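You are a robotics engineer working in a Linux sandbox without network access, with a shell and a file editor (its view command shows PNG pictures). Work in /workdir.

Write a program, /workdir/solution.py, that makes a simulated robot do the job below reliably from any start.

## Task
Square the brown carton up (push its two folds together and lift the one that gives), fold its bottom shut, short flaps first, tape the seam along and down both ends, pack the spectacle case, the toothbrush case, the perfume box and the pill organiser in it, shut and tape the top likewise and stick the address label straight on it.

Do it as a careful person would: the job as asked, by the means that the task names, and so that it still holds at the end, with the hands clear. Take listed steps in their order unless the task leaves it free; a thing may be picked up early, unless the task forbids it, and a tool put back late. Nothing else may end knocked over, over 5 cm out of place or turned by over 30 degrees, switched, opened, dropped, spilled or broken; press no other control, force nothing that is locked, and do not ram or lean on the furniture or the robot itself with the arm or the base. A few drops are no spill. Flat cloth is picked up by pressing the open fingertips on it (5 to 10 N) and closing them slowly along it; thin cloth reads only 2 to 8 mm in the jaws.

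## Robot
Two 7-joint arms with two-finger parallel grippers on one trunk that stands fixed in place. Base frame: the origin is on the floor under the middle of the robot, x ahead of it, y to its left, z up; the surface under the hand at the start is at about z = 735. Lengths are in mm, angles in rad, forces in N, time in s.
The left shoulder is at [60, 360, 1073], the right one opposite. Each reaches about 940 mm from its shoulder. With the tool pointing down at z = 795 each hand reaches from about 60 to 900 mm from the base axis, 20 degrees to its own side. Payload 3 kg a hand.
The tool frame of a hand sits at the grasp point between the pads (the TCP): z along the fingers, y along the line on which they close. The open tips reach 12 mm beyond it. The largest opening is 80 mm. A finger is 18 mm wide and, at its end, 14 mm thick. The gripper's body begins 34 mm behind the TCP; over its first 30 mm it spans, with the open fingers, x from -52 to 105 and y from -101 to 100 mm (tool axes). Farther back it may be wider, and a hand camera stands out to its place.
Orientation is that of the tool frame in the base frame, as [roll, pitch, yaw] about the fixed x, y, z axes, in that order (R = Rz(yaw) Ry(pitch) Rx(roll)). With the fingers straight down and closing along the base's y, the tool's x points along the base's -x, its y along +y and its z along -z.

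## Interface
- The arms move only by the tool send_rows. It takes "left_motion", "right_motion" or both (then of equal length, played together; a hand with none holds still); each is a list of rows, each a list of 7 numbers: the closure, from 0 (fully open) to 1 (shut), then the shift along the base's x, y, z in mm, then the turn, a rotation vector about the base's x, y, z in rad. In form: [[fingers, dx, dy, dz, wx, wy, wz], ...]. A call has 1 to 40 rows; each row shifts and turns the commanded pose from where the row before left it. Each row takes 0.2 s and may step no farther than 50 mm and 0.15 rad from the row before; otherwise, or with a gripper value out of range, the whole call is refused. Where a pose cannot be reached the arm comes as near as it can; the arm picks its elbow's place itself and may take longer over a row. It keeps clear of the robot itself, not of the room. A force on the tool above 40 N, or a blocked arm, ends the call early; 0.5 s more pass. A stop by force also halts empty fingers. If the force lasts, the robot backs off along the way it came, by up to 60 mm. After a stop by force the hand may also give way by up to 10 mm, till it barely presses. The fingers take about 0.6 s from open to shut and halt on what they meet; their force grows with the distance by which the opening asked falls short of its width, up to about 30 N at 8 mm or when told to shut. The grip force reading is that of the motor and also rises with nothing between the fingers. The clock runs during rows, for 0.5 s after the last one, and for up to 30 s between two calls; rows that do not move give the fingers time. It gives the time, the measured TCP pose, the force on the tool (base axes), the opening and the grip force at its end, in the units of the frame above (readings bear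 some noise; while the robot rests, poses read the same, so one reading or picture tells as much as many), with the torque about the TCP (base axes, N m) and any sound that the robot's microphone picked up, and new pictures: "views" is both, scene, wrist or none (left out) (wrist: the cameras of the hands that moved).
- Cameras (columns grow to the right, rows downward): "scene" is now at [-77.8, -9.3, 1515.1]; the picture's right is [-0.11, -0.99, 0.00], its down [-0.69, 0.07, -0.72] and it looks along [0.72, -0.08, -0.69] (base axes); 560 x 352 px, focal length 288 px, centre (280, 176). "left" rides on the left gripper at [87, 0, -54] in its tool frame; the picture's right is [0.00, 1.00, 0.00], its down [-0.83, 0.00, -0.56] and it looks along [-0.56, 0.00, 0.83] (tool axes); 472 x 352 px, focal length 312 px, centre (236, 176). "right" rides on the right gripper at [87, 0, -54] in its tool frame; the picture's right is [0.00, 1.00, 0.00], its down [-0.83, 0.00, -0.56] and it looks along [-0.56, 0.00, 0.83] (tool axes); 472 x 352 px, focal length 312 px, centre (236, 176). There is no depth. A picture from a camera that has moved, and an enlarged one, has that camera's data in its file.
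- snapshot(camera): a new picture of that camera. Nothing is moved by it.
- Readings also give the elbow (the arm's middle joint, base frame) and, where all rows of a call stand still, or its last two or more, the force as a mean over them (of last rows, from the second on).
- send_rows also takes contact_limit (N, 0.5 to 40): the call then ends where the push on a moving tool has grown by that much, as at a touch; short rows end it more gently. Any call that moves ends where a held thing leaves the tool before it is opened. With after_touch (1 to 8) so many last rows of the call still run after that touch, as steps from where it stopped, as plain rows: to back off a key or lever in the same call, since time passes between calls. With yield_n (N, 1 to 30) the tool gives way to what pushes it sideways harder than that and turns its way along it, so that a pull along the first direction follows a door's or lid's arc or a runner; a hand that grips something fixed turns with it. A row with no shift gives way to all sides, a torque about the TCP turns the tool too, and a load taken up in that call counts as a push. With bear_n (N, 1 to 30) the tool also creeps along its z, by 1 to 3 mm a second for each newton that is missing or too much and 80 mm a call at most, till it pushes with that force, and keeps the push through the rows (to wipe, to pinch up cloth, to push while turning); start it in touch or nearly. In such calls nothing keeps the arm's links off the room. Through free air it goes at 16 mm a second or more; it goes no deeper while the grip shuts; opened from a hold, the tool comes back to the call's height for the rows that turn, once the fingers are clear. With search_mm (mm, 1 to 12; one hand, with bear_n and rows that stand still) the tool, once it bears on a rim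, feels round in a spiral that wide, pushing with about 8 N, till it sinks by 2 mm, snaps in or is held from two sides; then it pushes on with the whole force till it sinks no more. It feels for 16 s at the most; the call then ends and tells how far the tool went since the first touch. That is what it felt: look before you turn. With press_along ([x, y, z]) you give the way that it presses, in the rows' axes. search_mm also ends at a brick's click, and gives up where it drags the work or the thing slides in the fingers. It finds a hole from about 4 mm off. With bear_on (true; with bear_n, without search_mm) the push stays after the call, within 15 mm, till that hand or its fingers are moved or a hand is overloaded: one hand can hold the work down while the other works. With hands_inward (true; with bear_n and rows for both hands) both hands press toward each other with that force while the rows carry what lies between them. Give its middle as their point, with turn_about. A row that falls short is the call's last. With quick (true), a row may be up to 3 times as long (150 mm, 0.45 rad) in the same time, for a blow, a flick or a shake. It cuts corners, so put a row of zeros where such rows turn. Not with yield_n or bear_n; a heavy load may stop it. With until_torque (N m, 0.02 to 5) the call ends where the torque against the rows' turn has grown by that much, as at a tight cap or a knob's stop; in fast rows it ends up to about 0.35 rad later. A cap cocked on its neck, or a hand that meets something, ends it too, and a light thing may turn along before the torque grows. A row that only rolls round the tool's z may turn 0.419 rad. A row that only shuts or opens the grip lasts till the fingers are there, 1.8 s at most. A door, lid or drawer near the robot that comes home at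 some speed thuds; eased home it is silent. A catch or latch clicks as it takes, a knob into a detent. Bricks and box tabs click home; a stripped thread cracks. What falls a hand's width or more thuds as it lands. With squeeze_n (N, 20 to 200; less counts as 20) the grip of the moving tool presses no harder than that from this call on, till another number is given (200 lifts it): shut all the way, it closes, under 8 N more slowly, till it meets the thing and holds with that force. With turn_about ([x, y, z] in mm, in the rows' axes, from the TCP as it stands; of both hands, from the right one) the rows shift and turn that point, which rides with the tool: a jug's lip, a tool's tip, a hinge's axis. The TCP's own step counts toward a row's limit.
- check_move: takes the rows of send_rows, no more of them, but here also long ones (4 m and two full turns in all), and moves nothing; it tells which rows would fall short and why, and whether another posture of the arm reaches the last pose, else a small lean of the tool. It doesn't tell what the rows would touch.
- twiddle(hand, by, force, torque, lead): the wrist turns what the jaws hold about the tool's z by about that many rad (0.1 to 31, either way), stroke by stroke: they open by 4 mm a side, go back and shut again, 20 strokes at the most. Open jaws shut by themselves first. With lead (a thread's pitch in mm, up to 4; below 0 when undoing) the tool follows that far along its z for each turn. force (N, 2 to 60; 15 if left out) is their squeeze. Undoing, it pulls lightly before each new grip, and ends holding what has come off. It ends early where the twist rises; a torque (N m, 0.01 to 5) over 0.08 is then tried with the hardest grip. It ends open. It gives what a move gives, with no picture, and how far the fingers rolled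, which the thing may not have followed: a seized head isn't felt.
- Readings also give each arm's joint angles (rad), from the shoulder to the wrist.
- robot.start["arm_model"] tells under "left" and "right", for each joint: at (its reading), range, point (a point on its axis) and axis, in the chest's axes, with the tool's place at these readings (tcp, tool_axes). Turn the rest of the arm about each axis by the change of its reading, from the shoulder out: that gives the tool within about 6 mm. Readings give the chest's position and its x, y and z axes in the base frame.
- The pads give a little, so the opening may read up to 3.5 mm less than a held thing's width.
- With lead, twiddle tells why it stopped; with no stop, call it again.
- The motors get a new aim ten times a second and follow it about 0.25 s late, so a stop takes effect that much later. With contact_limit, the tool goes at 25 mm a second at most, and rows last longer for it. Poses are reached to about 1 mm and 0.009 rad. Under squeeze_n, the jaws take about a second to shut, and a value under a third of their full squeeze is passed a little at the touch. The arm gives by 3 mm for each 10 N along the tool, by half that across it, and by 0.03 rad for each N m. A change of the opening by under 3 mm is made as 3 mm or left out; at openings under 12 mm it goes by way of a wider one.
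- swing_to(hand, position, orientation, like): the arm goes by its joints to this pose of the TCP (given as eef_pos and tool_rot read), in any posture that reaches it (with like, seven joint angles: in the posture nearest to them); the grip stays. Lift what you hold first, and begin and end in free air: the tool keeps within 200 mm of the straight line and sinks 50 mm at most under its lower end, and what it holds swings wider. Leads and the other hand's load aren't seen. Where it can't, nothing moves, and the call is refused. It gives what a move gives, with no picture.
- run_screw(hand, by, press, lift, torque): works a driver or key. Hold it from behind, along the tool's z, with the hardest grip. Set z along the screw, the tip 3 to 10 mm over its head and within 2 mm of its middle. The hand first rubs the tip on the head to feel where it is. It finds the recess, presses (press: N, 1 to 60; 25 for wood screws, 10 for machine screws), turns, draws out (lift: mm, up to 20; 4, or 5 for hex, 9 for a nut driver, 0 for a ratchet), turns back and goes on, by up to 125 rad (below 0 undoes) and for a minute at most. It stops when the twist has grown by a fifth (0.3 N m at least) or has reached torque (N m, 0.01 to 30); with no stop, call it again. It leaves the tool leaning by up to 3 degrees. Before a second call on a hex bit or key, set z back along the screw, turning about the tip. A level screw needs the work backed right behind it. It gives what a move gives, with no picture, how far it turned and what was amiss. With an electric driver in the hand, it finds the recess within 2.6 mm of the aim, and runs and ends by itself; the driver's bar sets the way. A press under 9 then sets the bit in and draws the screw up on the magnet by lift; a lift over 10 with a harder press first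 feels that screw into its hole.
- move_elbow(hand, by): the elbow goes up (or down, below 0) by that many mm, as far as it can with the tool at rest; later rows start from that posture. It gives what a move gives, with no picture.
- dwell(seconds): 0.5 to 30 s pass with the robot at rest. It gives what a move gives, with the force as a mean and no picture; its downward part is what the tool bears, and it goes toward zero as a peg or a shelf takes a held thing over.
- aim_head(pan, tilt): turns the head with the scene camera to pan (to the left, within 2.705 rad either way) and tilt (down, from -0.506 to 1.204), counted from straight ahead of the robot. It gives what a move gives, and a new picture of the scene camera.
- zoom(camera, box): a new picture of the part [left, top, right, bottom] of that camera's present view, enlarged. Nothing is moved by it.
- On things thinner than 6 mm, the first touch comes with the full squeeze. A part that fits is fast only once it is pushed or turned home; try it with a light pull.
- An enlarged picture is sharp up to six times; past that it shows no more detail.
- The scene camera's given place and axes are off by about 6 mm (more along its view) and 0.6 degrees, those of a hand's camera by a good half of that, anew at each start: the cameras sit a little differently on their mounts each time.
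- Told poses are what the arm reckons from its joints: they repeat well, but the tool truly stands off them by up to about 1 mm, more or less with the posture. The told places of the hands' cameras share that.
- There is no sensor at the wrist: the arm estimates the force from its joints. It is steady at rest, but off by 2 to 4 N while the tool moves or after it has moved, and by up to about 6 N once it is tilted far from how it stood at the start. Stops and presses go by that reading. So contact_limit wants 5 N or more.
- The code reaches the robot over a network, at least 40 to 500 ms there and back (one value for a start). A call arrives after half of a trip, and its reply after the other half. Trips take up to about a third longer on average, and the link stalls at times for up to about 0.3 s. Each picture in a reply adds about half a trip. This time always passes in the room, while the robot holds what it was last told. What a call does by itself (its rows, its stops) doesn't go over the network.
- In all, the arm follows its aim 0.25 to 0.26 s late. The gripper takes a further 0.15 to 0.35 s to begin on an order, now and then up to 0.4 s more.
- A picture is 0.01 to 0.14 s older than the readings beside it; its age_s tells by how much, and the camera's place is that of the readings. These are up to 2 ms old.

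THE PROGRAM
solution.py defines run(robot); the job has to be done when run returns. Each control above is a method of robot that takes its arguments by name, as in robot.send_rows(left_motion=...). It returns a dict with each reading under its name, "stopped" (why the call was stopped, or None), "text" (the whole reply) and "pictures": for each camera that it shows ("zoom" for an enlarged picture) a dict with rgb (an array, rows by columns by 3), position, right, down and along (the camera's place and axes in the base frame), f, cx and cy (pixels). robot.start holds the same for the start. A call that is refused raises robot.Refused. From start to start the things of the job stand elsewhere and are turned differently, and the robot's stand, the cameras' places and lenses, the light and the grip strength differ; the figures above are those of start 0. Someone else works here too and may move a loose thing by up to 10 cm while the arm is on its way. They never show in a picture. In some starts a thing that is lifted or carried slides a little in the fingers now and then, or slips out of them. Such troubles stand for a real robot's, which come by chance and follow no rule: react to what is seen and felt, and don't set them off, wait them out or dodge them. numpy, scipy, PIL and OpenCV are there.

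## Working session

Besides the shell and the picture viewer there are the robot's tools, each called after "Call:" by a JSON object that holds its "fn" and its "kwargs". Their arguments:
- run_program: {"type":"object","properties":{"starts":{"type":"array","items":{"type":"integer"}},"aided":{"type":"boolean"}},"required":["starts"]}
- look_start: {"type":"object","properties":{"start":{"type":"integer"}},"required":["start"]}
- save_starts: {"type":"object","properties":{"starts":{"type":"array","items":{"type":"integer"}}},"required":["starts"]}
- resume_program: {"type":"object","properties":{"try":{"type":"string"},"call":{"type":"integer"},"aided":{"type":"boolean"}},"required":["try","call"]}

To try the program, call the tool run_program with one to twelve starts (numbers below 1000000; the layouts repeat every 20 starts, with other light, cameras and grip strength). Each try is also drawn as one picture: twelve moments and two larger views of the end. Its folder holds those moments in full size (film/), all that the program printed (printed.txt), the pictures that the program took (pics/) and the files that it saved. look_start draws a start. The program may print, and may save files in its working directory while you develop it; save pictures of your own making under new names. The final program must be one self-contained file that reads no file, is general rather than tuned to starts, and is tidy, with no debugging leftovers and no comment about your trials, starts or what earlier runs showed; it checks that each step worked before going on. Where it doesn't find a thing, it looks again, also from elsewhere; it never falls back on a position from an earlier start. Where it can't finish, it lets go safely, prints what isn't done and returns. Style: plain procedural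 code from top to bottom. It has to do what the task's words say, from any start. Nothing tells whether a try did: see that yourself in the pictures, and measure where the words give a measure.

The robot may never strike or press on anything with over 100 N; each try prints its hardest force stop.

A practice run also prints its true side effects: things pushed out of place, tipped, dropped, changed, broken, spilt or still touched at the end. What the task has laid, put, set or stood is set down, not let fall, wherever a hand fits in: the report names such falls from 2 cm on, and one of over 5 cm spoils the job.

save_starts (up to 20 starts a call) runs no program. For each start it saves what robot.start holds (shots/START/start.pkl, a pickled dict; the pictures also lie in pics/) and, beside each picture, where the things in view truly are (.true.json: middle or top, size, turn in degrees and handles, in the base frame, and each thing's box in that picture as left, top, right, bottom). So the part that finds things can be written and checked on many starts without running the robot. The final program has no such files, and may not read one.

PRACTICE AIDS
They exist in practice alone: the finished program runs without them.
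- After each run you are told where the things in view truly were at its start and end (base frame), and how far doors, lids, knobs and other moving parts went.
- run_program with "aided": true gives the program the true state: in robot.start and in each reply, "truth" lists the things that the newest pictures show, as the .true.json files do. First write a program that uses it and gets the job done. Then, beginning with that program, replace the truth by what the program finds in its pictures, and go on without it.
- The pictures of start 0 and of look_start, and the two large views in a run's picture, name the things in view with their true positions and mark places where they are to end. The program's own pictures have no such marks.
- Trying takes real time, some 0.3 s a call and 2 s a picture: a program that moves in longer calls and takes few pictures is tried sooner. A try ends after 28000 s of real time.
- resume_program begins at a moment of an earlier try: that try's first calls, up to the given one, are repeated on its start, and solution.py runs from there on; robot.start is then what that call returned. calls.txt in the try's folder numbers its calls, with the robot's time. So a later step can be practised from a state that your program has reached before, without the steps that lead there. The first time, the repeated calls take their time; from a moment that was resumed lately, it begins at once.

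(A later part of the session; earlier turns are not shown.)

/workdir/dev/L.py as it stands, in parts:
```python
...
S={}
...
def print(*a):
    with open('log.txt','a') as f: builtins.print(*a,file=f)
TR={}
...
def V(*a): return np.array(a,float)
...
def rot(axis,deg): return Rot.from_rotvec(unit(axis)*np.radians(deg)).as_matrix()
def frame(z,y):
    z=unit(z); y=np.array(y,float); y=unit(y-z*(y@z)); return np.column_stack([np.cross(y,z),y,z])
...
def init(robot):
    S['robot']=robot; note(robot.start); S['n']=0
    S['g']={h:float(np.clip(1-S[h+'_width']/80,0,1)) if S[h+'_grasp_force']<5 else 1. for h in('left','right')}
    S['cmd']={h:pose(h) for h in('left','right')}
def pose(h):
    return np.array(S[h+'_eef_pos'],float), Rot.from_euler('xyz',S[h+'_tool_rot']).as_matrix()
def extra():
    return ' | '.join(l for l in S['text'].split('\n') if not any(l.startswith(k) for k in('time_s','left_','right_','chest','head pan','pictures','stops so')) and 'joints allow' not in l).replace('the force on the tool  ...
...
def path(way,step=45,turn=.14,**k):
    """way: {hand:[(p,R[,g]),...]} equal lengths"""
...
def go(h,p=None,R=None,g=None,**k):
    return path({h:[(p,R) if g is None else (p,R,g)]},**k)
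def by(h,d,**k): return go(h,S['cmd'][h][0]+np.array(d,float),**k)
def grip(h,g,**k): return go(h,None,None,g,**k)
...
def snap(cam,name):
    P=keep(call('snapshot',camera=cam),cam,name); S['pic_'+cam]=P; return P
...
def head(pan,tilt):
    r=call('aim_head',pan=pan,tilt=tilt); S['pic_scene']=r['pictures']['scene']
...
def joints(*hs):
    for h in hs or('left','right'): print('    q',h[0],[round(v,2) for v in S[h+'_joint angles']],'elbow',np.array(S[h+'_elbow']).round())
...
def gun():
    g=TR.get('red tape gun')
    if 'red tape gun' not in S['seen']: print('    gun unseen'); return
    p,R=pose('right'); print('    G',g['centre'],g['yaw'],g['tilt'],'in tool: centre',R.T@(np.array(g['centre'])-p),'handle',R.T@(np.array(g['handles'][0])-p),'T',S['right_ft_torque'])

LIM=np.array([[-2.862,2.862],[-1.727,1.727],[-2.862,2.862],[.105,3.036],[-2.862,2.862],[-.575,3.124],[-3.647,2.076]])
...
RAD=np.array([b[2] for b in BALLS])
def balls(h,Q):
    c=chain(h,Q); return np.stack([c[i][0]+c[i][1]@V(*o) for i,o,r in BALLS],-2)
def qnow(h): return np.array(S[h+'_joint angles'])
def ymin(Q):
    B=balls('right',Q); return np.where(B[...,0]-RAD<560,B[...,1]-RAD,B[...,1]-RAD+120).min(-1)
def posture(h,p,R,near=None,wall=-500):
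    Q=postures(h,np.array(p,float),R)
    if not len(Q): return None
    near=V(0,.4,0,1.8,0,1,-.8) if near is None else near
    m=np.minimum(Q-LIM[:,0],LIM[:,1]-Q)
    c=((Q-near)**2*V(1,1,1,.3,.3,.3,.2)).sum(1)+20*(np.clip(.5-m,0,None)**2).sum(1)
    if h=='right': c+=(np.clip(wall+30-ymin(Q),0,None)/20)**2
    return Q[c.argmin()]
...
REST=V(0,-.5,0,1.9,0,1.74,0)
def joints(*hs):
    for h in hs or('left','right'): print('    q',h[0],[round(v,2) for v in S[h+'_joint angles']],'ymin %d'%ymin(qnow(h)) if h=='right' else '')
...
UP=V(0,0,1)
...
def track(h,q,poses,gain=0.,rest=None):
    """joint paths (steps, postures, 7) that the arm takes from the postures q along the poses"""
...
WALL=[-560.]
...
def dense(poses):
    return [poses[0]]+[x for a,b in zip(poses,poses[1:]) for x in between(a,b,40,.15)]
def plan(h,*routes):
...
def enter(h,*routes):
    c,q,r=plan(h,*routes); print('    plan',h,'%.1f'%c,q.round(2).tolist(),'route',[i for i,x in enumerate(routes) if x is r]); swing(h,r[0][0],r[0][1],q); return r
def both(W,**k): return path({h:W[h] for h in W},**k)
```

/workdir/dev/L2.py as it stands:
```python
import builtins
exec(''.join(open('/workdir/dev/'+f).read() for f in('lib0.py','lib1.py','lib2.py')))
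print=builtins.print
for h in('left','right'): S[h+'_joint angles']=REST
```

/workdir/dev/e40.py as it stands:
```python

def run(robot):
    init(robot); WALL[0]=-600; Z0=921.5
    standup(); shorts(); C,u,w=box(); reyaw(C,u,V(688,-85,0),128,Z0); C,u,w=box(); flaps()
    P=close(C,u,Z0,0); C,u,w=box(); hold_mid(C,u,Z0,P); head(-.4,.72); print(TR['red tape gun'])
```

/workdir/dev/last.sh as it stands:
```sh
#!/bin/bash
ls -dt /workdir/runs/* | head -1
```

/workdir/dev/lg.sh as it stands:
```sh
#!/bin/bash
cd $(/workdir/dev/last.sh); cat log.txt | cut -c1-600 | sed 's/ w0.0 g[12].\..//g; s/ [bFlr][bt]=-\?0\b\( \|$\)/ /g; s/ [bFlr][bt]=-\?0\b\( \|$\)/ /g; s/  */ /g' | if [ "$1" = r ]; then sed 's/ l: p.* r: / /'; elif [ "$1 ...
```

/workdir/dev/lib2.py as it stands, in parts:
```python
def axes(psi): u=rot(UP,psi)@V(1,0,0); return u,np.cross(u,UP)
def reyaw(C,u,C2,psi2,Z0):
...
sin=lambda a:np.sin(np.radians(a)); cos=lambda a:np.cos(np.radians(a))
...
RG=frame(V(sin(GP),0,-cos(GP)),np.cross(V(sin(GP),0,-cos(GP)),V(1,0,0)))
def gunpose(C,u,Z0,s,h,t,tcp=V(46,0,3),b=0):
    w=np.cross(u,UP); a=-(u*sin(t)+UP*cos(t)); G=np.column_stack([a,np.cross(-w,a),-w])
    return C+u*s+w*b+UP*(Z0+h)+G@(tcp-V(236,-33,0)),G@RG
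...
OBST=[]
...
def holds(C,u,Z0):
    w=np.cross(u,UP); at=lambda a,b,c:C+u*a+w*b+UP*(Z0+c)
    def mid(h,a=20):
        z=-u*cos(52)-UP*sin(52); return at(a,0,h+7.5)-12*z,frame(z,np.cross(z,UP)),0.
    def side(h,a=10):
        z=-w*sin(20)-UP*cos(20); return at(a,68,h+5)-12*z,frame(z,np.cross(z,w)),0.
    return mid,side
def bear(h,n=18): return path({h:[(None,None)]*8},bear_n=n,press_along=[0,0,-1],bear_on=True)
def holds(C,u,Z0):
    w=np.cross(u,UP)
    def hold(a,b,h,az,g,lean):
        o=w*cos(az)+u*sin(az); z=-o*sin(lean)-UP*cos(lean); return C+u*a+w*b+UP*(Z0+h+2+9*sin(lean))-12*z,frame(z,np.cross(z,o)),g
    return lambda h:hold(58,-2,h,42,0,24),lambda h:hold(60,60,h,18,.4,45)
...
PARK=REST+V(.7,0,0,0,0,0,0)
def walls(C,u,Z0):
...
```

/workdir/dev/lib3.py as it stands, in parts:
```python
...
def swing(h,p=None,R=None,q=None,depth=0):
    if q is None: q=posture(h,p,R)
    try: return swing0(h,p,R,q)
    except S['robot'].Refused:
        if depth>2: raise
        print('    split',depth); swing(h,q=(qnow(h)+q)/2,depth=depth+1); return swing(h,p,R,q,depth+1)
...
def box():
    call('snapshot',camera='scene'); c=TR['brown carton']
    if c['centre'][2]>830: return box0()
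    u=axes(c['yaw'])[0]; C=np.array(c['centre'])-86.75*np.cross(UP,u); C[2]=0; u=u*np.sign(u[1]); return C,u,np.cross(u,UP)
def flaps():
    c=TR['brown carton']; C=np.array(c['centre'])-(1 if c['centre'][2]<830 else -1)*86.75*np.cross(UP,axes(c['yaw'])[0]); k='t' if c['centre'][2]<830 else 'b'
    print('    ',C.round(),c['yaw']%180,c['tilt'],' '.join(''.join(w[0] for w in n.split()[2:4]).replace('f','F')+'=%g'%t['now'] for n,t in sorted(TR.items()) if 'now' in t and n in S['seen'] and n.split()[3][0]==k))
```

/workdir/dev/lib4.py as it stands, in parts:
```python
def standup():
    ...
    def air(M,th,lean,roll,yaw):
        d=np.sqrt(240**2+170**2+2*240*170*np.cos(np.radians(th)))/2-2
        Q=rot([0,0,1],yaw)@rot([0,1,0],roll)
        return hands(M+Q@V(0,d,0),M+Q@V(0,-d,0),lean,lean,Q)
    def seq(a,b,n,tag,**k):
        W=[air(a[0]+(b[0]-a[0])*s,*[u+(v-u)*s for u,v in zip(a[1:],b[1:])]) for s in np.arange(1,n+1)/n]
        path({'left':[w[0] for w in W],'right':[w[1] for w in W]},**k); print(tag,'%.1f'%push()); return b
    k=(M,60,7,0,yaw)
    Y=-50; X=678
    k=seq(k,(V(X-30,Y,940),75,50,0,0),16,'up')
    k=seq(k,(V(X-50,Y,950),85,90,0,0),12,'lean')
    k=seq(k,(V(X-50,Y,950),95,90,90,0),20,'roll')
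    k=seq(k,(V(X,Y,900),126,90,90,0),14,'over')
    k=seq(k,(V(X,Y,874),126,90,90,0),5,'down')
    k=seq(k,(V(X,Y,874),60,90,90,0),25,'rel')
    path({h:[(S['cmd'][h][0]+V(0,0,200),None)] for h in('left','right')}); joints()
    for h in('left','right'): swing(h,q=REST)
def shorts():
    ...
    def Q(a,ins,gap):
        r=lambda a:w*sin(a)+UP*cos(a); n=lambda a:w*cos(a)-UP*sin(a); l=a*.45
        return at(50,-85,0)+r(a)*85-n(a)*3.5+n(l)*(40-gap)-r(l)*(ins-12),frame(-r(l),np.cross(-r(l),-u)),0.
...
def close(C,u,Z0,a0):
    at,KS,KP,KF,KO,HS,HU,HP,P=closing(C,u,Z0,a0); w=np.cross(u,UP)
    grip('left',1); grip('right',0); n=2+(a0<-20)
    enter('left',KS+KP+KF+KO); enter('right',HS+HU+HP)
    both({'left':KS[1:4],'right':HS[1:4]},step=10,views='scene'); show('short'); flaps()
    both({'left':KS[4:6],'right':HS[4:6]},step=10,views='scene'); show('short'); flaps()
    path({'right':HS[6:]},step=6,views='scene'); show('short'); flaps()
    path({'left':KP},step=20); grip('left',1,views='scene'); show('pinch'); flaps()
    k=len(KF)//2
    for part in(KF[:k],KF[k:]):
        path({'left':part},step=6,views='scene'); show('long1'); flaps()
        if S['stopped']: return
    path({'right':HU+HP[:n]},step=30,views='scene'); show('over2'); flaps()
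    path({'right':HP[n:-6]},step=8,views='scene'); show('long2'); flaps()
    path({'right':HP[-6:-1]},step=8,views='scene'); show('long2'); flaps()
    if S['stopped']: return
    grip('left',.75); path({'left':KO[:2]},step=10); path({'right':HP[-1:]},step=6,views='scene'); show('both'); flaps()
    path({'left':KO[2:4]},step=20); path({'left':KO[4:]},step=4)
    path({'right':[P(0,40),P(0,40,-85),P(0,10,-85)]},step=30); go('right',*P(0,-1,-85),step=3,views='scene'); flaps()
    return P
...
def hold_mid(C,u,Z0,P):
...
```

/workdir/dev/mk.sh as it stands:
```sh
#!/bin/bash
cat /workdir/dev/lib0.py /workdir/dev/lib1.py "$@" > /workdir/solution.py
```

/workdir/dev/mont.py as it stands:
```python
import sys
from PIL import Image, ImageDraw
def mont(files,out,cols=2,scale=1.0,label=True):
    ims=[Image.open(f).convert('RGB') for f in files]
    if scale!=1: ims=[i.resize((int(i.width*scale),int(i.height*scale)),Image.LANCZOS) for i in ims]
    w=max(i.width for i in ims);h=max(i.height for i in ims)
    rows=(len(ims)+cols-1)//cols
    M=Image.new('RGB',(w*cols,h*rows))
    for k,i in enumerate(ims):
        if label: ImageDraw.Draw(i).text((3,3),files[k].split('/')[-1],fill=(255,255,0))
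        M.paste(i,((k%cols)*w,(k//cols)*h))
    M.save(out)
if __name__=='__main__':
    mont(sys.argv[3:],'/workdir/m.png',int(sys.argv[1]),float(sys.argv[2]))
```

View /workdir/m.png

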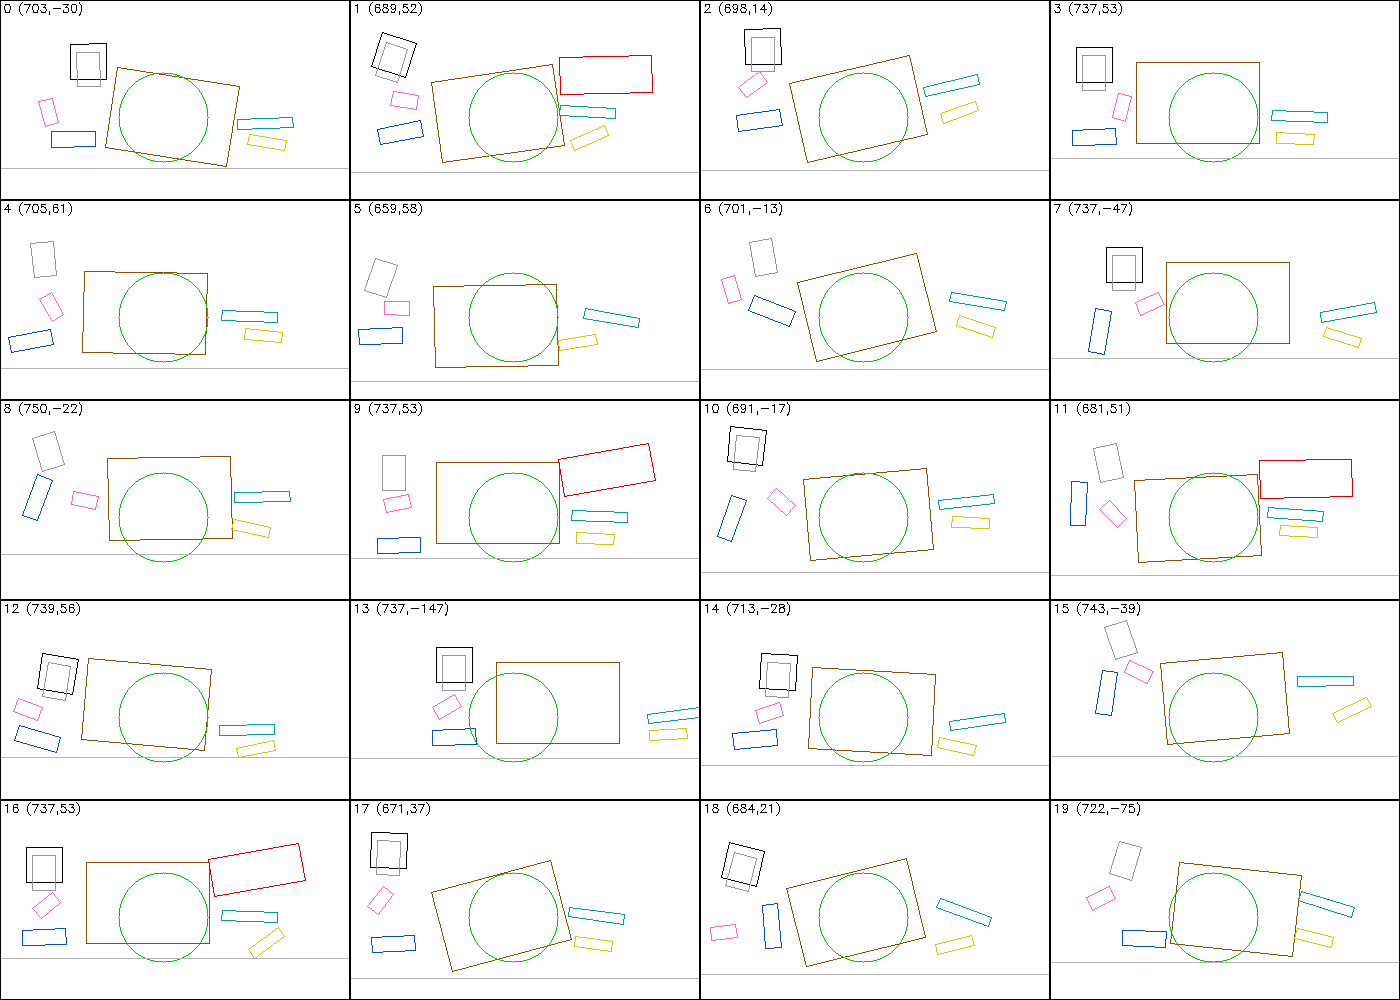

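```bash
cd /workdir && sed -i "s/    path({'right':HP\[n:-6\]},step=8,views='scene'); show('long2'); flaps()/    if HP[n:-6]: path({'right':HP[n:-6]},step=8)/; s/Y=-50; X=678/Y=-30; X=678/" dev/lib4.py && dev/mk.sh dev/lib2.py dev/lib3.py dev/lib4.py dev/e40.py
```

```text
(no output)
```

Call:
{"fn": "run_program", "kwargs": {"starts": [16], "aided": true}}

```text
start 16: the program crashed; ended at 136 s after 66 calls; force stops 5, the hardest at 50 N; side effects: lp carton front bottom is still touched; picture: runs/064_start16/film.png
truly, at the start (base frame, mm): brown carton middle [737.0, 53.0, 737.0], turned -90.0 degrees; spectacle case middle [622.0, 313.0, 752.0], turned -88.0 degrees; brown carton inside top [692.0, 53.0, 823.0], turned -90.0 degrees; toothbrush case middle [692.0, -372.0, 748.0], turned -92.0 degrees; perfume box middle [729.0, 304.0, 753.0], turned 129.0 degrees; pill organiser middle [603.0, -428.0, 746.0], turned 126.0 degrees; address label middle [837.0, 313.0, 810.0], turned -90.0 degrees; brown carton back bottom flap middle [643.0, -117.0, 747.0], turned to 0.0 degrees (shut 90.0, open 0.0); brown carton back wall middle [737.0, -117.0, 747.0], turned to 178.0 degrees (shut 90.0, open 0.0); brown carton back top flap middle [831.0, -117.0, 747.0], turned to 0.0 degrees (shut 90.0, open 0.0); brown carton left bottom flap middle [647.0, 88.0, 744.0], turned to 0.0 degrees (shut 90.0, open 0.0); brown carton front bottom flap middle [643.0, 53.0, 737.0], turned to 0.0 degrees (shut 90.0, open 0.0); red tape gun middle [846.0, -396.0, 764.0], turned -80.0 degrees; brown carton left wall middle [737.0, 88.0, 744.0], turned to 2.0 degrees (shut 90.0, open 0.0); label feeder middle [863.0, 313.0, 772.0], turned -90.0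 degrees
truly, at the end (base frame, mm): brown carton middle [765.0, -147.0, 871.0], turned 22.0 degrees; spectacle case middle [608.0, 331.0, 752.0], turned -92.0 degrees; brown carton inside top [733.0, -67.0, 916.0], turned 22.0 degrees; toothbrush case middle [692.0, -372.0, 748.0], turned -92.0 degrees; perfume box middle [729.0, 304.0, 753.0], turned 129.0 degrees; pill organiser middle [603.0, -428.0, 746.0], turned 126.0 degrees; address label middle [837.0, 313.0, 810.0], turned -90.0 degrees; brown carton front bottom flap middle [765.0, -146.0, 965.0], turned to 1.3 degrees (shut 90.0, open 0.0); brown carton left bottom flap middle [690.0, -114.0, 961.0], turned to -0.0 degrees (shut 90.0, open 0.0); brown carton left wall middle [690.0, -113.0, 871.0], turned to 41.3 degrees (shut 90.0, open 0.0); brown carton back bottom flap middle [836.0, 17.0, 964.0], turned to -13.3 degrees (shut 90.0, open 0.0); brown carton front top flap middle [764.0, -143.0, 778.0], turned to 5.3 degrees (shut 90.0, open 0.0); brown carton left top flap middle [688.0, -113.0, 781.0], turned to -2.2 degrees (shut 90.0, open 0.0); brown carton right bottom flap middle [903.0, -19.0, 959.0], turned to 18.6 degrees (shut 90.0, open 0.0); brown carton back wall middle [840.0, 8.0, 871.0], turned to 138.7 degrees (shut 90.0, open 0.0); brown carton right wall middle [916.0, -25.0, 871.0], turned to 41.3 degrees (shut 90.0, open 0.0)
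truly, parts that move: brown carton back bottom flap turns from 90 (shut) to 0 (open) degrees: 0 at the start, -23.4 to 0.5 on the way, -13.3 at the end; brown carton back wall turns from 90 (shut) to 0 (open) degrees: 178 at the start, 91.5 to 178 on the way, 138.7 at the end; brown carton back top flap turns from 90 (shut) to 0 (open) degrees: 0 at the start, -2 to 2.1 on the way, 1 at the end; brown carton left bottom flap turns from 90 (shut) to 0 (open) degrees: 0 at the start, -0.7 to 9.6 on the way, -0 at the end; brown carton front bottom flap turns from 90 (shut) to 0 (open) degrees: 0 at the start, -2.1 to 1.8 on the way, 1.3 at the end; brown carton left wall turns from 90 (shut) to 0 (open) degrees: 2 at the start, 2 to 88.5 on the way, 41.3 at the end; brown carton left top flap turns from 90 (shut) to 0 (open) degrees: 0 at the start, -3.5 to 0.4 on the way, -2.2 at the end; brown carton front top flap turns from 90 (shut) to 0 (open) degrees: 0 at the start, 0 to 9.1 on the way, 5.3 at the end
Traceback (most recent call last):
  File "solution.py", line 420, in run
    P=close(C,u,Z0,0); C,u,w=box(); hold_mid(C,u,Z0,P); head(-.4,.72); print(TR['red tape gun'])
                                    ~~~~~~~~^^^^^^^^^^
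  File "solution.py", line 412, in hold_mid
    by('left',[0,0,20]); by('left',u*80+UP*100); OTHER['left']=[sweep('right',qg,route,True)]; c,qs,_=plan('left',[side(0)]); OTHER['left']=[]; print('plan side',c,qs.round(2))
                                                                                                                                                                    ^^^^^^^^
AttributeError: 'NoneType' object has no attribute 'round'
```

```bash
cd /workdir && dev/lg.sh | sed 's/ w[0-9.]* g[0-9.]*//g; s/ p\[[^]]*\]//g' | grep -v "plan\| q " | cut -c1-200; tail -2 $(dev/last.sh)/calls.txt
```

```text
[4] table 736.0 t=9.0 l: F[-1.2 -0.5 1.6] r: F[ 0.6 -0.9 1.1] stopped in row 13 (left hand): TOUCH
[6] table 735.2 t=13.0 l: F[-0.8 -0.5 0.4] r: F[1. 0.1 1.5] stopped in row 13 (right hand): TOUCH
11.4
8.65
5.5
[11] STOPPED send_rows t=23.4 l: F[-0.3 1.8 0.9] r: F[ 0.1 -0.9 -1.5] the right forearm leant on something, up to 29 N | stopped in row 13 (right hand): the arm was blocked (hand on something outside)
up 1.4
[12] STOPPED send_rows t=24.2 l: F[-1. -0.3 -0.2] r: F[-2.1 -1.3 0.5] the right forearm leant on something, up to 55 N | stopped in row 2 (right hand): the arm was blocked (forearm on something outsid
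lean 0.5
[13] STOPPED send_rows t=25.9 l: F[-0.8 0.4 1.2] r: F[ 1.5 -2.9 -0.3] the right forearm leant on something, up to 53 N | hardest press of base, trunk or arm so far: 43 N | stopped in row 2 (right hand
roll 1.6
[14] STOPPED send_rows t=27.1 l: F[ 0.6 -0.5 0.5] r: F[ 1.5 -1.9 -0.1] the right forearm leant on something, up to 15 N | hardest press of base, trunk or arm so far: 43 N | stopped in row 4 (right han
over 0.7
[15] STOPPED send_rows t=28.8 l: F[-1. 0.9 -0.2] r: F[ 1.1 0. -1. ] the right forearm leant on something, up to 34 N | hardest press of base, trunk or arm so far: 43 N | stopped in row 2 (right hand):
down 0.5
[16] STOPPED send_rows t=30.8 l: F[-0.8 1.3 -0.1] r: F[-0.2 -1.9 -0.4] the right forearm leant on something, up to 27 N | hardest press of base, trunk or arm so far: 43 N | stopped in row 4 (right han
rel 1.6
 [750. 137. 871.] 99.0 90 
[27] STOPPED send_rows t=55.0 l: F[1.9 0.2 3.5] r: F[ 0. -0.1 6.8] hardest press of base, trunk or arm so far: 43 N | stopped in row 16 (right hand): the force on the tool passed its limit at 48 N (th
[27] short t=55.0 l: F[1.9 0.2 3.5] r: F[ 0. -0.1 6.8] hardest press of base, trunk or arm so far: 43 N | stopped in row 16 (right hand): the force on the tool passed its limit at 48 N (the readings a
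 [712. 120. 871.] 101.0 90 bb=-13 Fb=-1.4 lb=1.6 rb=22.9
 [688. -86. 871.] 128.0 90 
[47] short t=100.5 l: F[0.8 0.5 0.3] r: F[-0.5 -1. -0.4] hardest press of base, trunk or arm so far: 43 N
 [690. -96. 871.] 128.0 90 bb=-14.4 lb=1.6
[48] short t=102.7 l: F[ 1.4 -1.4 -1.7] r: F[ 2.5 -0.4 17.8] hardest press of base, trunk or arm so far: 43 N
 [684. -91. 875.] 129.0 91 bb=-14.4 lb=0.4
[49] STOPPED send_rows t=104.3 l: F[ 1.5 -0.6 -1.4] r: F[0. 0.6 3.2] hardest press of base, trunk or arm so far: 43 N | stopped in row 5 (right hand): the force on the tool passed its limit at 42 N (t
[49] short t=104.3 l: F[ 1.5 -0.6 -1.4] r: F[0. 0.6 3.2] hardest press of base, trunk or arm so far: 43 N | stopped in row 5 (right hand): the force on the tool passed its limit at 42 N (the readings 
 [676. -79. 871.] 128.0 90 bb=-13 lb=0.2
[51] pinch t=108.5 l: F[ 0.7 -0.3 -0.8] r: F[-1.1 -0.2 3.1] hardest press of base, trunk or arm so far: 43 N
 [677. -79. 871.] 128.0 90 bb=-13 lb=1.6
[52] long1 t=110.3 l: F[ 1.9 -0.6 -0.7] r: F[-0.4 -0.1 4. ] hardest press of base, trunk or arm so far: 43 N
 [677. -79. 871.] 128.0 90 bb=-13 lb=1.5
[53] long1 t=112.5 l: F[ 0.4 1.4 -0.7] r: F[-0.9 -0.6 3. ] hardest press of base, trunk or arm so far: 43 N
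 [677. -79. 871.] 128.0 90 bb=-13 lb=1.5
[54] over2 t=117.0 l: F[ 1.3 1.4 -1.3] r: F[-1.4 -1.2 2.1] hardest press of base, trunk or arm so far: 43 N
 [669. -73. 871.] 133.0 90 bb=-12.9 Fb=-0.4 lb=0.5
[55] long2 t=120.2 l: F[ 1.4 1.2 -2.8] r: F[-2.5 -2. 20.1] hardest press of base, trunk or arm so far: 43 N
 [695. -0. 874.] 159.0 91 bb=-14.3 Fb=1.6 lb=0.1
[58] STOPPED send_rows t=124.6 l: F[ 1.5 0.6 -1. ] r: F[ 0.8 -1. 4. ] hardest press of base, trunk or arm so far: 43 N | stopped in row 5 (right hand): the force on the tool passed its limit at 50 N (
[58] both t=124.6 l: F[ 1.5 0.6 -1. ] r: F[ 0.8 -1. 4. ] hardest press of base, trunk or arm so far: 43 N | stopped in row 5 (right hand): the force on the tool passed its limit at 50 N (the readings 
 [698. 7. 871.] 158.0 90 bb=-14 lb=1.4
[61] STOPPED send_rows t=131.5 l: F[ 0.2 0.1 -0.1] r: F[2.4 0.9 5.9] hardest press of base, trunk or arm so far: 43 N | stopped in row 7 (right hand): the force on the tool passed its limit at 50 N (t
[62] STOPPED send_rows t=133.8 l: F[0.4 0.4 0.3] r: F[-1.9 -2. 6.9] hardest press of base, trunk or arm so far: 43 N | stopped in row 9 (right hand): the force on the tool passed its limit at 44 N (th
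 [733. -67. 871.] 22.0 90 bb=-13.3 Fb=1.4 rb=18.6
    P=close(C,u,Z0,0); C,u,w=box(); hold_mid(C,u,Z0,P); head(-.4,.72); print(TR['red tape gun'])
                                    ~~~~~~~~^^^^^^^^^^
  File "solution.py", line 412, in hold_mid
                                                                                                                                                                    ^^^^^^^^
AttributeError: 'NoneType' object has no attribute 'round'
65 134.8 s send_rows
66 136.0 s send_rows
```

```bash
cd /workdir && cat > dev/lib5.py <<'E'
def standroute(c,yaw,C1,A1=0,Ym=60):
    """stages of poses for both hands; c is the middle between the two folds"""
    TIP=V(-9,0,12); Z=rot(UP,yaw)
    def hands(A,B,ll,lr,Q):
        RL=Q@rot([1,0,0],-ll)@frame([0,0,-1],[1,0,0]); RR=Q@rot([1,0,0],lr)@frame([0,0,-1],[-1,0,0])
        return (A-RL@TIP,RL,.45),(B-RR@TIP,RR,.45)
    two=lambda dl,zl,dr,zr:hands(c+Z@V(-3,205-dl,zl),c+Z@V(-3,-205+dr,zr),6,8,Z)
    hl,hr=738,744
    def dia(th,pre):
        a=th*.415; return 240*(1-cos(a))+pre,hl+240*sin(a)+1,170*(1-cos(th-a))+pre,hr+170*sin(th-a)-3
    dl,zl,dr,zr=dia(60,3); M=c+Z@V(-3,(dr-dl)/2,(zl+zr)/2)
    def air(M,th,lean,roll,yaw):
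        d=np.sqrt(240**2+170**2+2*240*170*cos(th))/2-2; Q=rot(UP,yaw)@rot([0,1,0],roll)
        return hands(M+Q@V(0,d,0),M+Q@V(0,-d,0),lean,lean,Q)
    H=V(C1[0]-50,Ym,0)
    K=[(M,60,7,0,yaw),((M*V(1,1,0)+H)/2+UP*940,75,50,0,(yaw+A1)/2),(H+UP*950,85,90,0,A1),(H+UP*950,95,90,90,A1),(C1+UP*900,126,90,90,A1),(C1+UP*874,126,90,90,A1),(C1+UP*874,60,90,90,A1)]
    St=[[two(-10,830,-10,830)],[two(-10,750,-10,750),two(-10,hl,-10,hr)],[two(7,hl,7,hr)],[two(*dia(*x)) for x in((6,7),(12,7),(20,6),(28,5))],[two(*dia(45,4)),two(*dia(60,3))]]
    for a,b,n in zip(K,K[1:],(16,12,20,14,5,20)): St.append([air(*[p+(q-p)*s for p,q in zip(a,b)]) for s in np.arange(1,n+1)/n])
    St.append([tuple((p+UP*150,R,g) for p,R,g in St[-1][-1])])
    return St
E
cat > /tmp/a.py <<'E'
exec(open('/workdir/dev/L2.py').read()); exec(open('/workdir/dev/lib3.py').read()); exec(open('/workdir/dev/lib5.py').read())
import builtins; P=builtins.print
np.set_printoptions(precision=2)
for h in('left','right'): S[h+'_joint angles']=REST
for c,yaw,wall in((V(675,-32,0),0,-510),(V(610,-30,0),15,-510),(V(675,-232,0),0,-700)):
  WALL[0]=wall
  for C1,A1,Ym in((V(678,-20,0),0,0),(V(678,-20,0),0,60),(V(678,-20,0),-20,0),(V(678,-60,0),-20,0),(V(678,-60,0),-35,-20)):
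    St=standroute(c,yaw,C1,A1,Ym); o=[]
    for i,h in enumerate(('left','right')):
        r=[w[i] for s in St for w in s[::-1][::3][::-1]]; cost,q,_=plan(h,r); T=track(h,q,dense([x[:2] for x in r]))[:,0]
        o.append('%s %.1f m %.2f'%(h[0],cost,np.minimum(T-LIM[:,0],LIM[:,1]-T).min())+(' ymin %d'%ymin(T).min() if i else ' ymax %d'%(balls(h,T)[...,1]+RAD).max())+' q0 '+str(q[:3]))
    P(c[:2],yaw,C1[:2],A1,Ym,*o)
E
python3 /tmp/a.py
```

```text
[675. -32.] 0 [678. -20.] 0 0 l 0.5 m 0.89 ymax 510 q0 [ 0.46  0.58 -0.22] r 0.7 m 0.89 ymin -474 q0 [ 0.66  0.62 -0.55]
[675. -32.] 0 [678. -20.] 0 60 l 0.5 m 0.89 ymax 528 q0 [ 0.46  0.58 -0.22] r 0.7 m 0.88 ymin -473 q0 [ 0.76  0.67 -0.66]
[675. -32.] 0 [678. -20.] -20 0 l 0.7 m 0.49 ymax 500 q0 [ 0.55  0.59 -0.32] r 0.5 m 0.62 ymin -471 q0 [ 0.66  0.62 -0.55]
[675. -32.] 0 [678. -60.] -20 0 l 0.7 m 0.48 ymax 500 q0 [ 0.55  0.59 -0.32] r 11.1 m 0.63 ymin -511 q0 [ 0.46  0.57 -0.33]
[675. -32.] 0 [678. -60.] -35 -20 l 20033.0 m -0.29 ymax 500 q0 [ 1.19  1.02 -1.11] r 0.7 m 0.41 ymin -477 q0 [ 0.46  0.57 -0.33]
[610. -30.] 15 [678. -20.] 0 0 l 0.4 m 0.67 ymax 499 q0 [ 0.54  0.31 -0.19] r 0.8 m 0.88 ymin -473 q0 [ 0.74  0.65 -0.62]
[610. -30.] 15 [678. -20.] 0 60 l 0.4 m 0.67 ymax 516 q0 [ 0.54  0.31 -0.19] r 0.8 m 0.88 ymin -473 q0 [ 0.74  0.65 -0.62]
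[610. -30.] 15 [678. -20.] -20 0 l 0.6 m 0.48 ymax 504 q0 [ 0.54  0.31 -0.19] r 0.6 m 0.62 ymin -471 q0 [ 0.64  0.61 -0.51]
[610. -30.] 15 [678. -60.] -20 0 l 0.6 m 0.48 ymax 504 q0 [ 0.54  0.31 -0.19] r 11.1 m 0.63 ymin -511 q0 [ 0.43  0.56 -0.29]
[610. -30.] 15 [678. -60.] -35 -20 l 14734.0 m -0.29 ymax 496 q0 [ 1.61  0.98 -1.29] r 0.7 m 0.41 ymin -477 q0 [ 0.43  0.56 -0.29]
[ 675. -232.] 0 [678. -20.] 0 0 l 0.5 m 0.74 ymax 513 q0 [ 0.71  0.78 -0.22] r 0.5 m 0.90 ymin -569 q0 [ 0.06  0.57 -0.25]
[ 675. -232.] 0 [678. -20.] 0 60 l 0.5 m 0.74 ymax 530 q0 [ 0.71  0.78 -0.22] r 0.5 m 0.89 ymin -569 q0 [ 0.06  0.57 -0.25]
[ 675. -232.] 0 [678. -20.] -20 0 l 0.7 m 0.49 ymax 499 q0 [ 0.79  0.8  -0.33] r 0.5 m 0.63 ymin -569 q0 [ 0.06  0.57 -0.25]
[ 675. -232.] 0 [678. -60.] -20 0 l 0.7 m 0.48 ymax 499 q0 [ 0.79  0.8  -0.33] r 0.5 m 0.63 ymin -569 q0 [ 0.06  0.57 -0.25]
[ 675. -232.] 0 [678. -60.] -35 -20 l 20663.8 m -0.29 ymax 496 q0 [ 1.31  1.22 -1.16] r 0.4 m 0.42 ymin -569 q0 [ 0.06  0.57 -0.25]
```

```bash
cd /workdir && cat > dev/e41.py <<'E'
call1=call
def call(name,**k):
    r=call1(name,**k); S['ymin']=min(S.get('ymin',0),ymin(qnow('right')))
    if r.get('stopped') and 'contact_limit' not in k: raise SystemExit
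    return r
def standup():
    head(0,.72); t=TR['brown carton']; c=V(*t['centre'][:2],0)+85*axes(t['yaw'])[0]
    St=standroute(c,t['yaw']+90,V(678,-20,0),0,20)
    for i,h in enumerate(('left','right')): grip(h,.45); enter(h,[w[i] for s in St for w in s[::-1][::3][::-1]])
    for s,step in zip(St[1:],(20,4,5,10,45,45,45,45,45,45,45)):
        both({'left':[w[0] for w in s],'right':[w[1] for w in s]},step=step); print('push %.1f ymin %d'%((S['left_contact_force'][1]-S['right_contact_force'][1])/2,ymin(qnow('right'))))
    for h in('left','right'): swing(h,q=REST)
def run(robot):
    init(robot); WALL[0]=-510; Z0=921.5
    standup(); shorts(); print(S['ymin']); C,u,w=box(); reyaw(C,u,V(688,-75,0),128,Z0); C,u,w=box(); flaps()
    P=close(C,u,Z0,0); print(S['ymin']); C,u,w=box(); hold_mid(C,u,Z0,P); head(-.4,.72); print(TR['red tape gun'])
E
dev/mk.sh dev/lib2.py dev/lib3.py dev/lib4.py dev/lib5.py dev/e41.py
```

```text
(no output)
```

Call:
{"fn": "run_program", "kwargs": {"starts": [16], "aided": true}}

```text
start 16: the program ran to its end; ended at 162 s after 73 calls; force stops 0; side effects: lp carton back bottom is still touched; lp carton front bottom is still touched; picture: runs/065_start16/film.png
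truly, at the start (base frame, mm): brown carton middle [737.0, 53.0, 737.0], turned -90.0 degrees; spectacle case middle [622.0, 313.0, 752.0], turned -88.0 degrees; brown carton inside top [692.0, 53.0, 823.0], turned -90.0 degrees; toothbrush case middle [692.0, -372.0, 748.0], turned -92.0 degrees; perfume box middle [729.0, 304.0, 753.0], turned 129.0 degrees; pill organiser middle [603.0, -428.0, 746.0], turned 126.0 degrees; address label middle [837.0, 313.0, 810.0], turned -90.0 degrees; brown carton back bottom flap middle [643.0, -117.0, 747.0], turned to 0.0 degrees (shut 90.0, open 0.0); brown carton back wall middle [737.0, -117.0, 747.0], turned to 178.0 degrees (shut 90.0, open 0.0); brown carton back top flap middle [831.0, -117.0, 747.0], turned to 0.0 degrees (shut 90.0, open 0.0); brown carton left bottom flap middle [647.0, 88.0, 744.0], turned to 0.0 degrees (shut 90.0, open 0.0); brown carton front bottom flap middle [643.0, 53.0, 737.0], turned to 0.0 degrees (shut 90.0, open 0.0); red tape gun middle [846.0, -396.0, 764.0], turned -80.0 degrees; brown carton left wall middle [737.0, 88.0, 744.0], turned to 2.0 degrees (shut 90.0, open 0.0); label feeder middle [863.0, 313.0, 772.0], turned -90.0 degrees
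truly, at the end (base frame, mm): brown carton middle [623.0, -119.0, 871.0], turned -48.0 degrees; spectacle case middle [622.0, 313.0, 752.0], turned -88.0 degrees; brown carton inside top [688.0, -62.0, 916.0], turned -48.0 degrees; toothbrush case middle [692.0, -372.0, 748.0], turned -92.0 degrees; perfume box middle [729.0, 304.0, 753.0], turned 129.0 degrees; pill organiser middle [603.0, -428.0, 746.0], turned 126.0 degrees; address label middle [837.0, 313.0, 810.0], turned -90.0 degrees; brown carton left bottom flap middle [635.0, -3.0, 918.0], turned to 90.0 degrees (shut 90.0, open 0.0); brown carton back bottom flap middle [720.0, -33.0, 922.0], turned to 90.3 degrees (shut 90.0, open 0.0); brown carton front bottom flap middle [655.0, -91.0, 922.0], turned to 90.3 degrees (shut 90.0, open 0.0); brown carton left wall middle [607.0, 30.0, 871.0], turned to 90.0 degrees (shut 90.0, open 0.0); brown carton back wall middle [752.0, -4.0, 871.0], turned to 90.0 degrees (shut 90.0, open 0.0); brown carton right bottom flap middle [740.0, -121.0, 918.0], turned to 90.0 degrees (shut 90.0, open 0.0); brown carton left top flap middle [607.0, 30.0, 782.0], turned to 0.0 degrees (shut 90.0, open 0.0); brown carton back top flap middle [751.0, -5.0, 778.0], turned to 2.7 degrees (shut 90.0, open 0.0); brown carton front top flap middle [623.0, -119.0, 778.0], turned to 0.2 degrees (shut 90.0, open 0.0)
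truly, parts that move: brown carton back bottom flap turns from 90 (shut) to 0 (open) degrees: 0 at the start, -0.1 to 90.3 on the way, 90.3 at the end; brown carton back wall turns from 90 (shut) to 0 (open) degrees: 178 at the start, 50.8 to 178 on the way, 90 at the end; brown carton back top flap turns from 90 (shut) to 0 (open) degrees: 0 at the start, 0 to 2.7 on the way, 2.7 at the end; brown carton left bottom flap turns from 90 (shut) to 0 (open) degrees: 0 at the start, 0 to 123.6 on the way, 90 at the end; brown carton front bottom flap turns from 90 (shut) to 0 (open) degrees: 0 at the start, -1.4 to 90.3 on the way, 90.3 at the end; brown carton left wall turns from 90 (shut) to 0 (open) degrees: 2 at the start, 2 to 129.2 on the way, 90 at the end; brown carton left top flap turns from 90 (shut) to 0 (open) degrees: 0 at the start, 0 to 0 on the way, 0 at the end; brown carton front top flap turns from 90 (shut) to 0 (open) degrees: 0 at the start, -0.2 to 2.3 on the way, 0.2 at the end
```

```bash
cd /workdir && dev/lg.sh | sed 's/ w[0-9.]* g[0-9.]*//g; s/ p\[[^]]*\]//g' | grep -v " q " | cut -c1-150; tail -2 $(dev/last.sh)/calls.txt
```

```text
 plan left 0.5 [0.42, 0.74, -0.23, 1.62, 0.36, 0.81, -1.57] route [0]
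 plan right 0.7 [0.64, 0.81, -0.61, 1.64, 0.75, 0.91, -1.88] route [0]
push -0.4 ymin -350
push 10.7 ymin -345
push 8.4 ymin -347
push 2.2 ymin -341
push 0.5 ymin -420
push 1.0 ymin -453
push 1.9 ymin -453
push 1.8 ymin -446
push 0.1 ymin -446
push -0.9 ymin -479
push -0.9 ymin -479
 [674. -21. 871.] 53.0 90 
 plan left 1.5 [-0.21, 0.84, 0.82, 1.13, -0.34, 1.43, -3.3] route [0]
 plan right 0.4 [0.76, -0.05, -0.35, 2.28, 0.16, 0.7, -2.2] route [0]
[26] short t=65.7 l: F[-0.6 0. 7.1] r: F[-1. -0.9 8.1] 
 [673. -21. 871.] 54.0 90 bb=-0.1 lb=63.4 rb=59.8
-492.62675129266165
 plan right 0.1 [0.6, 0.39, 0.03, 1.57, -0.01, 1.18, -0.31] route [3]
 [688. -76. 871.] 128.0 90 
 plan left 3.5 [-0.74, 0.31, 1.2, 2.19, 2.29, 0.48, 0.37] route [0]
 plan right 3.2 [-0.24, 0.46, 0.59, 1.73, -0.14, 0.62, -3.46] route [0]
[46] short t=111.1 l: F[ 0.3 0. -0.5] r: F[-0.3 -0.1 -0.2] 
 [688. -76. 871.] 128.0 90 bb=-0.1 Fb=0.2 lb=63.3 rb=59.6
[47] short t=113.3 l: F[0.6 0. 5. ] r: F[-0.1 -1.3 2.4] 
 [688. -77. 871.] 128.0 90 bb=-0.1 Fb=-0.1 lb=100.2
[48] short t=116.0 l: F[0.5 0.3 3.7] r: F[ 1.1 -0.8 3.8] 
 [682. -70. 871.] 127.0 90 bb=-0.1 Fb=-0.1 lb=98.8
[50] pinch t=120.0 l: F[ 0.7 0.3 -0.6] r: F[-1.2 -1.4 4.4] 
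 [682. -70. 871.] 127.0 90 bb=-0.1 Fb=-0.1 lb=92.5
[51] long1 t=121.8 l: F[2.5 3.4 1.9] r: F[-2.3 -2.9 4. ] 
 [680. -70. 871.] 128.0 90 bb=24.8 Fb=-0.1 lb=92.6
[52] long1 t=124.0 l: F[2.3 0.8 1.6] r: F[-0.8 -1.7 4.3] 
 [681. -70. 871.] 128.0 90 bb=60.4 Fb=-0.1 lb=92.6
[53] over2 t=128.4 l: F[2.5 0. 0.8] r: F[-0.5 -0.4 2.2] 
 [681. -71. 871.] 128.0 90 bb=60.5 Fb=-1.4 lb=86.8 rb=89.1
[54] long2 t=131.6 l: F[2.9 4.3 0.3] r: F[ 0.9 -1.3 8.7] 
 [684. -69. 871.] 129.0 90 bb=60.9 Fb=51.3 lb=88.5
[57] both t=136.4 l: F[ 1.2 -0.5 -0.1] r: F[ 0.1 -1.7 18.2] 
 [685. -63. 871.] 132.0 90 bb=77.8 Fb=78 lb=89.1
 [685. -63. 871.] 132.0 90 bb=90.3 Fb=90.3 lb=90
-492.9966281793571
plan side 1.8388950150419543 [-0.1 0.9 0.7 1.3 0.3 1.2 -1.9]
[68] K t=155.2 l: F[-4.4 1.5 18.3] r: F[ 1.8 -0.3 4.3] 
 [687. -61. 871.] 132.0 90 bb=90.3 Fb=90.3 lb=90
{'name': 'red tape gun', 'centre': [846.0, -396.0, 764.0], 'size': [307.0, 125.0, 58.0], 'yaw': -80.0, 'tilt': 0, 'foot_top_z': [735.0, 793.0], 'handl
72 160.7 s snapshot
73 162.1 s aim_head
```

```bash
cd /workdir && cat > dev/e42.py <<'E'
def run(robot):
    init(robot); WALL[0]=-510; Z0=921.5; S['g']['left']=0; g=TR['red tape gun']
    C,u,w=box(); bear('left'); OBST.append((C+UP*(Z0-90),u,V(124,89,95)))
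    G=rot(UP,g['yaw']); Hd=np.array(g['handles'][0]); R=G@RG; A=52; P=Hd+G@V(A,0,2.5)
    grip('right',.45); enter('right',[(P+UP*150,R),(P,R)])
    path({'right':[(P+UP*30,R),(P,R)]},step=12)
    grip('right',1); tcp=G.T@(pose('right')[0]-Hd); print(tcp,S['right_grasp_force'])
    by('right',[0,0,10],step=3); by('right',[0,0,300],step=25); snap('right','x'); gun()
    gp=lambda s,h,t:gunpose(C,u,Z0,s,h,t,tcp); swing('right',*gp(-160,140,0),posture('right',*gp(-160,140,0),near=q0))
    mid,side=holds(C,u,Z0)
    def to(*W,**k):
        path({'right':[gp(*x) for x in W]},**{'step':8,'turn':.06,**k})
        p,R=pose('right'); X=p+R@RG.T@(V(236,-33,0)-tcp)-C; F=np.array(S['right_contact_force'])
        print(W[-1],'%.1f %.0f F %.1f %.1f T %.2f'%(X@u,X[2]-Z0,F@u,F[2],S['right_ft_torque']@w),'w',S['right_width'],S['right_grasp_force'],extra()[:100])
    T=-25
    to((-160,70,T),(-150,-66,T),step=20); to((-140,-66,T)); to((-126,-62,T),(-124,-35,T),step=4); to((-123,-3,T),step=5); to((-127,14,T),(-121,18,T),(-111,16,T),(-100,11,T+5),step=5); to((-60,11,0))
    by('left',[0,0,35],step=15); path({'left':[side(35),side(3)]},step=25); bear('left')
    to((60,11,15),(110,11,38),step=12); to((122,12,50),(132,10,56),(137,2,58),(136,-7,58),step=6); to((127,-10,58),(125,-30,58),step=5); to((123,-62,58),step=5); joints('right'); to((170,-50,50),(170,60,45),step=20)
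    by('left',UP*60+w*40); swing('left',q=PARK)
    swing('right',*gp(-160,150,0),posture('right',*gp(-160,150,0),near=q0)); snap('right','x'); gun(); enter('right',[(P+UP*300,R),(P,R)])
    go('right',P+UP*12,R,step=25); go('right',P-UP*6,R,contact_limit=6,step=2); grip('right',.4); by('right',UP*150)
    C,u,v=box(); walls(C,u,Z0); flaps()
E
dev/mk.sh dev/lib2.py dev/lib3.py dev/lib4.py dev/e42.py
```

```text
(no output)
```

Call:
{"fn": "resume_program", "kwargs": {"try": "065_start16", "call": 73, "aided": true}}

```text
start 16: the program crashed; ended at 162 s after 0 calls; force stops 0; side effects: lp carton back bottom is still touched; lp carton front bottom is still touched; picture: runs/066_start16/film.png
truly, at the start (base frame, mm): brown carton middle [737.0, 53.0, 737.0], turned -90.0 degrees; spectacle case middle [622.0, 313.0, 752.0], turned -88.0 degrees; brown carton inside top [692.0, 53.0, 823.0], turned -90.0 degrees; toothbrush case middle [692.0, -372.0, 748.0], turned -92.0 degrees; perfume box middle [729.0, 304.0, 753.0], turned 129.0 degrees; pill organiser middle [603.0, -428.0, 746.0], turned 126.0 degrees; address label middle [837.0, 313.0, 810.0], turned -90.0 degrees; brown carton back bottom flap middle [643.0, -117.0, 747.0], turned to 0.0 degrees (shut 90.0, open 0.0); brown carton back wall middle [737.0, -117.0, 747.0], turned to 178.0 degrees (shut 90.0, open 0.0); brown carton back top flap middle [831.0, -117.0, 747.0], turned to 0.0 degrees (shut 90.0, open 0.0); brown carton left bottom flap middle [647.0, 88.0, 744.0], turned to 0.0 degrees (shut 90.0, open 0.0); brown carton front bottom flap middle [643.0, 53.0, 737.0], turned to 0.0 degrees (shut 90.0, open 0.0); red tape gun middle [846.0, -396.0, 764.0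], turned -80.0 degrees; brown carton left wall middle [737.0, 88.0, 744.0], turned to 2.0 degrees (shut 90.0, open 0.0); label feeder middle [863.0, 313.0, 772.0], turned -90.0 degrees
truly, at the end (base frame, mm): brown carton middle [623.0, -119.0, 871.0], turned -48.0 degrees; spectacle case middle [622.0, 313.0, 752.0], turned -88.0 degrees; brown carton inside top [688.0, -62.0, 916.0], turned -48.0 degrees; toothbrush case middle [692.0, -372.0, 748.0], turned -92.0 degrees; perfume box middle [729.0, 304.0, 753.0], turned 129.0 degrees; pill organiser middle [603.0, -428.0, 746.0], turned 126.0 degrees; address label middle [837.0, 313.0, 810.0], turned -90.0 degrees; brown carton left bottom flap middle [635.0, -3.0, 918.0], turned to 90.0 degrees (shut 90.0, open 0.0); brown carton back bottom flap middle [720.0, -33.0, 922.0], turned to 90.3 degrees (shut 90.0, open 0.0); brown carton front bottom flap middle [655.0, -91.0, 922.0], turned to 90.3 degrees (shut 90.0, open 0.0); brown carton left wall middle [607.0, 30.0, 871.0], turned to 90.0 degrees (shut 90.0, open 0.0); brown carton back wall middle [752.0, -4.0, 871.0], turned to 90.0 degrees (shut 90.0, open 0.0); brown carton right bottom flap middle [740.0, -121.0, 918.0], turned to 90.0 degrees (shut 90.0, open 0.0); brown carton left top flap middle [607.0, 30.0, 782.0], turned to 0.0 degrees (shut 90.0, open 0.0); brown carton back top flap middle [751.0, -5.0, 778.0], turned to 2.7 degrees (shut 90.0, open 0.0); brown carton front top flap middle [623.0, -119.0, 778.0], turned to 0.2 degrees (shut 90.0, open 0.0)
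truly, parts that move: brown carton back bottom flap turns from 90 (shut) to 0 (open) degrees: 0 at the start, -0.1 to 90.3 on the way, 90.3 at the end; brown carton back wall turns from 90 (shut) to 0 (open) degrees: 178 at the start, 50.8 to 178 on the way, 90 at the end; brown carton back top flap turns from 90 (shut) to 0 (open) degrees: 0 at the start, 0 to 2.7 on the way, 2.7 at the end; brown carton left bottom flap turns from 90 (shut) to 0 (open) degrees: 0 at the start, 0 to 123.6 on the way, 90 at the end; brown carton front bottom flap turns from 90 (shut) to 0 (open) degrees: 0 at the start, -1.4 to 90.3 on the way, 90.3 at the end; brown carton left wall turns from 90 (shut) to 0 (open) degrees: 2 at the start, 2 to 129.2 on the way, 90 at the end; brown carton left top flap turns from 90 (shut) to 0 (open) degrees: 0 at the start, 0 to 0 on the way, 0 at the end; brown carton front top flap turns from 90 (shut) to 0 (open) degrees: 0 at the start, -0.2 to 2.3 on the way, 0.2 at the end
Traceback (most recent call last):
  File "solution.py", line 417, in run
    init(robot); WALL[0]=-510; Z0=921.5; S['g']['left']=0; g=TR['red tape gun']
                                                             ~~^^^^^^^^^^^^^^^^
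KeyError: 'red tape gun'
```

```bash
cd /workdir && dev/lg.sh r | cut -c1-200; python3 dev/mont.py 1 .6 $(dev/last.sh)/walls.png
```

```text
  File "solution.py", line 417, in run
    init(robot); WALL[0]=-510; Z0=921.5; S['g']['left']=0; g=TR['red tape gun']
                                                             ~~^^^^^^^^^^^^^^^^
KeyError: 'red tape gun'cat: log.txt: No such file or directory
Traceback (most recent call last):
  File "/workdir/dev/mont.py", line 14, in <module>
    mont(sys.argv[3:],'/workdir/m.png',int(sys.argv[1]),float(sys.argv[2]))
    ~~~~^^^^^^^^^^^^^^^^^^^^^^^^^^^^^^^^^^^^^^^^^^^^^^^^^^^^^^^^^^^^^^^^^^^
  File "/workdir/dev/mont.py", line 4, in mont
    ims=[Image.open(f).convert('RGB') for f in files]
         ~~~~~~~~~~^^^
FileNotFoundError: [Errno 2] No such file or directory: '/workdir/runs/066_start16/walls.png'
```

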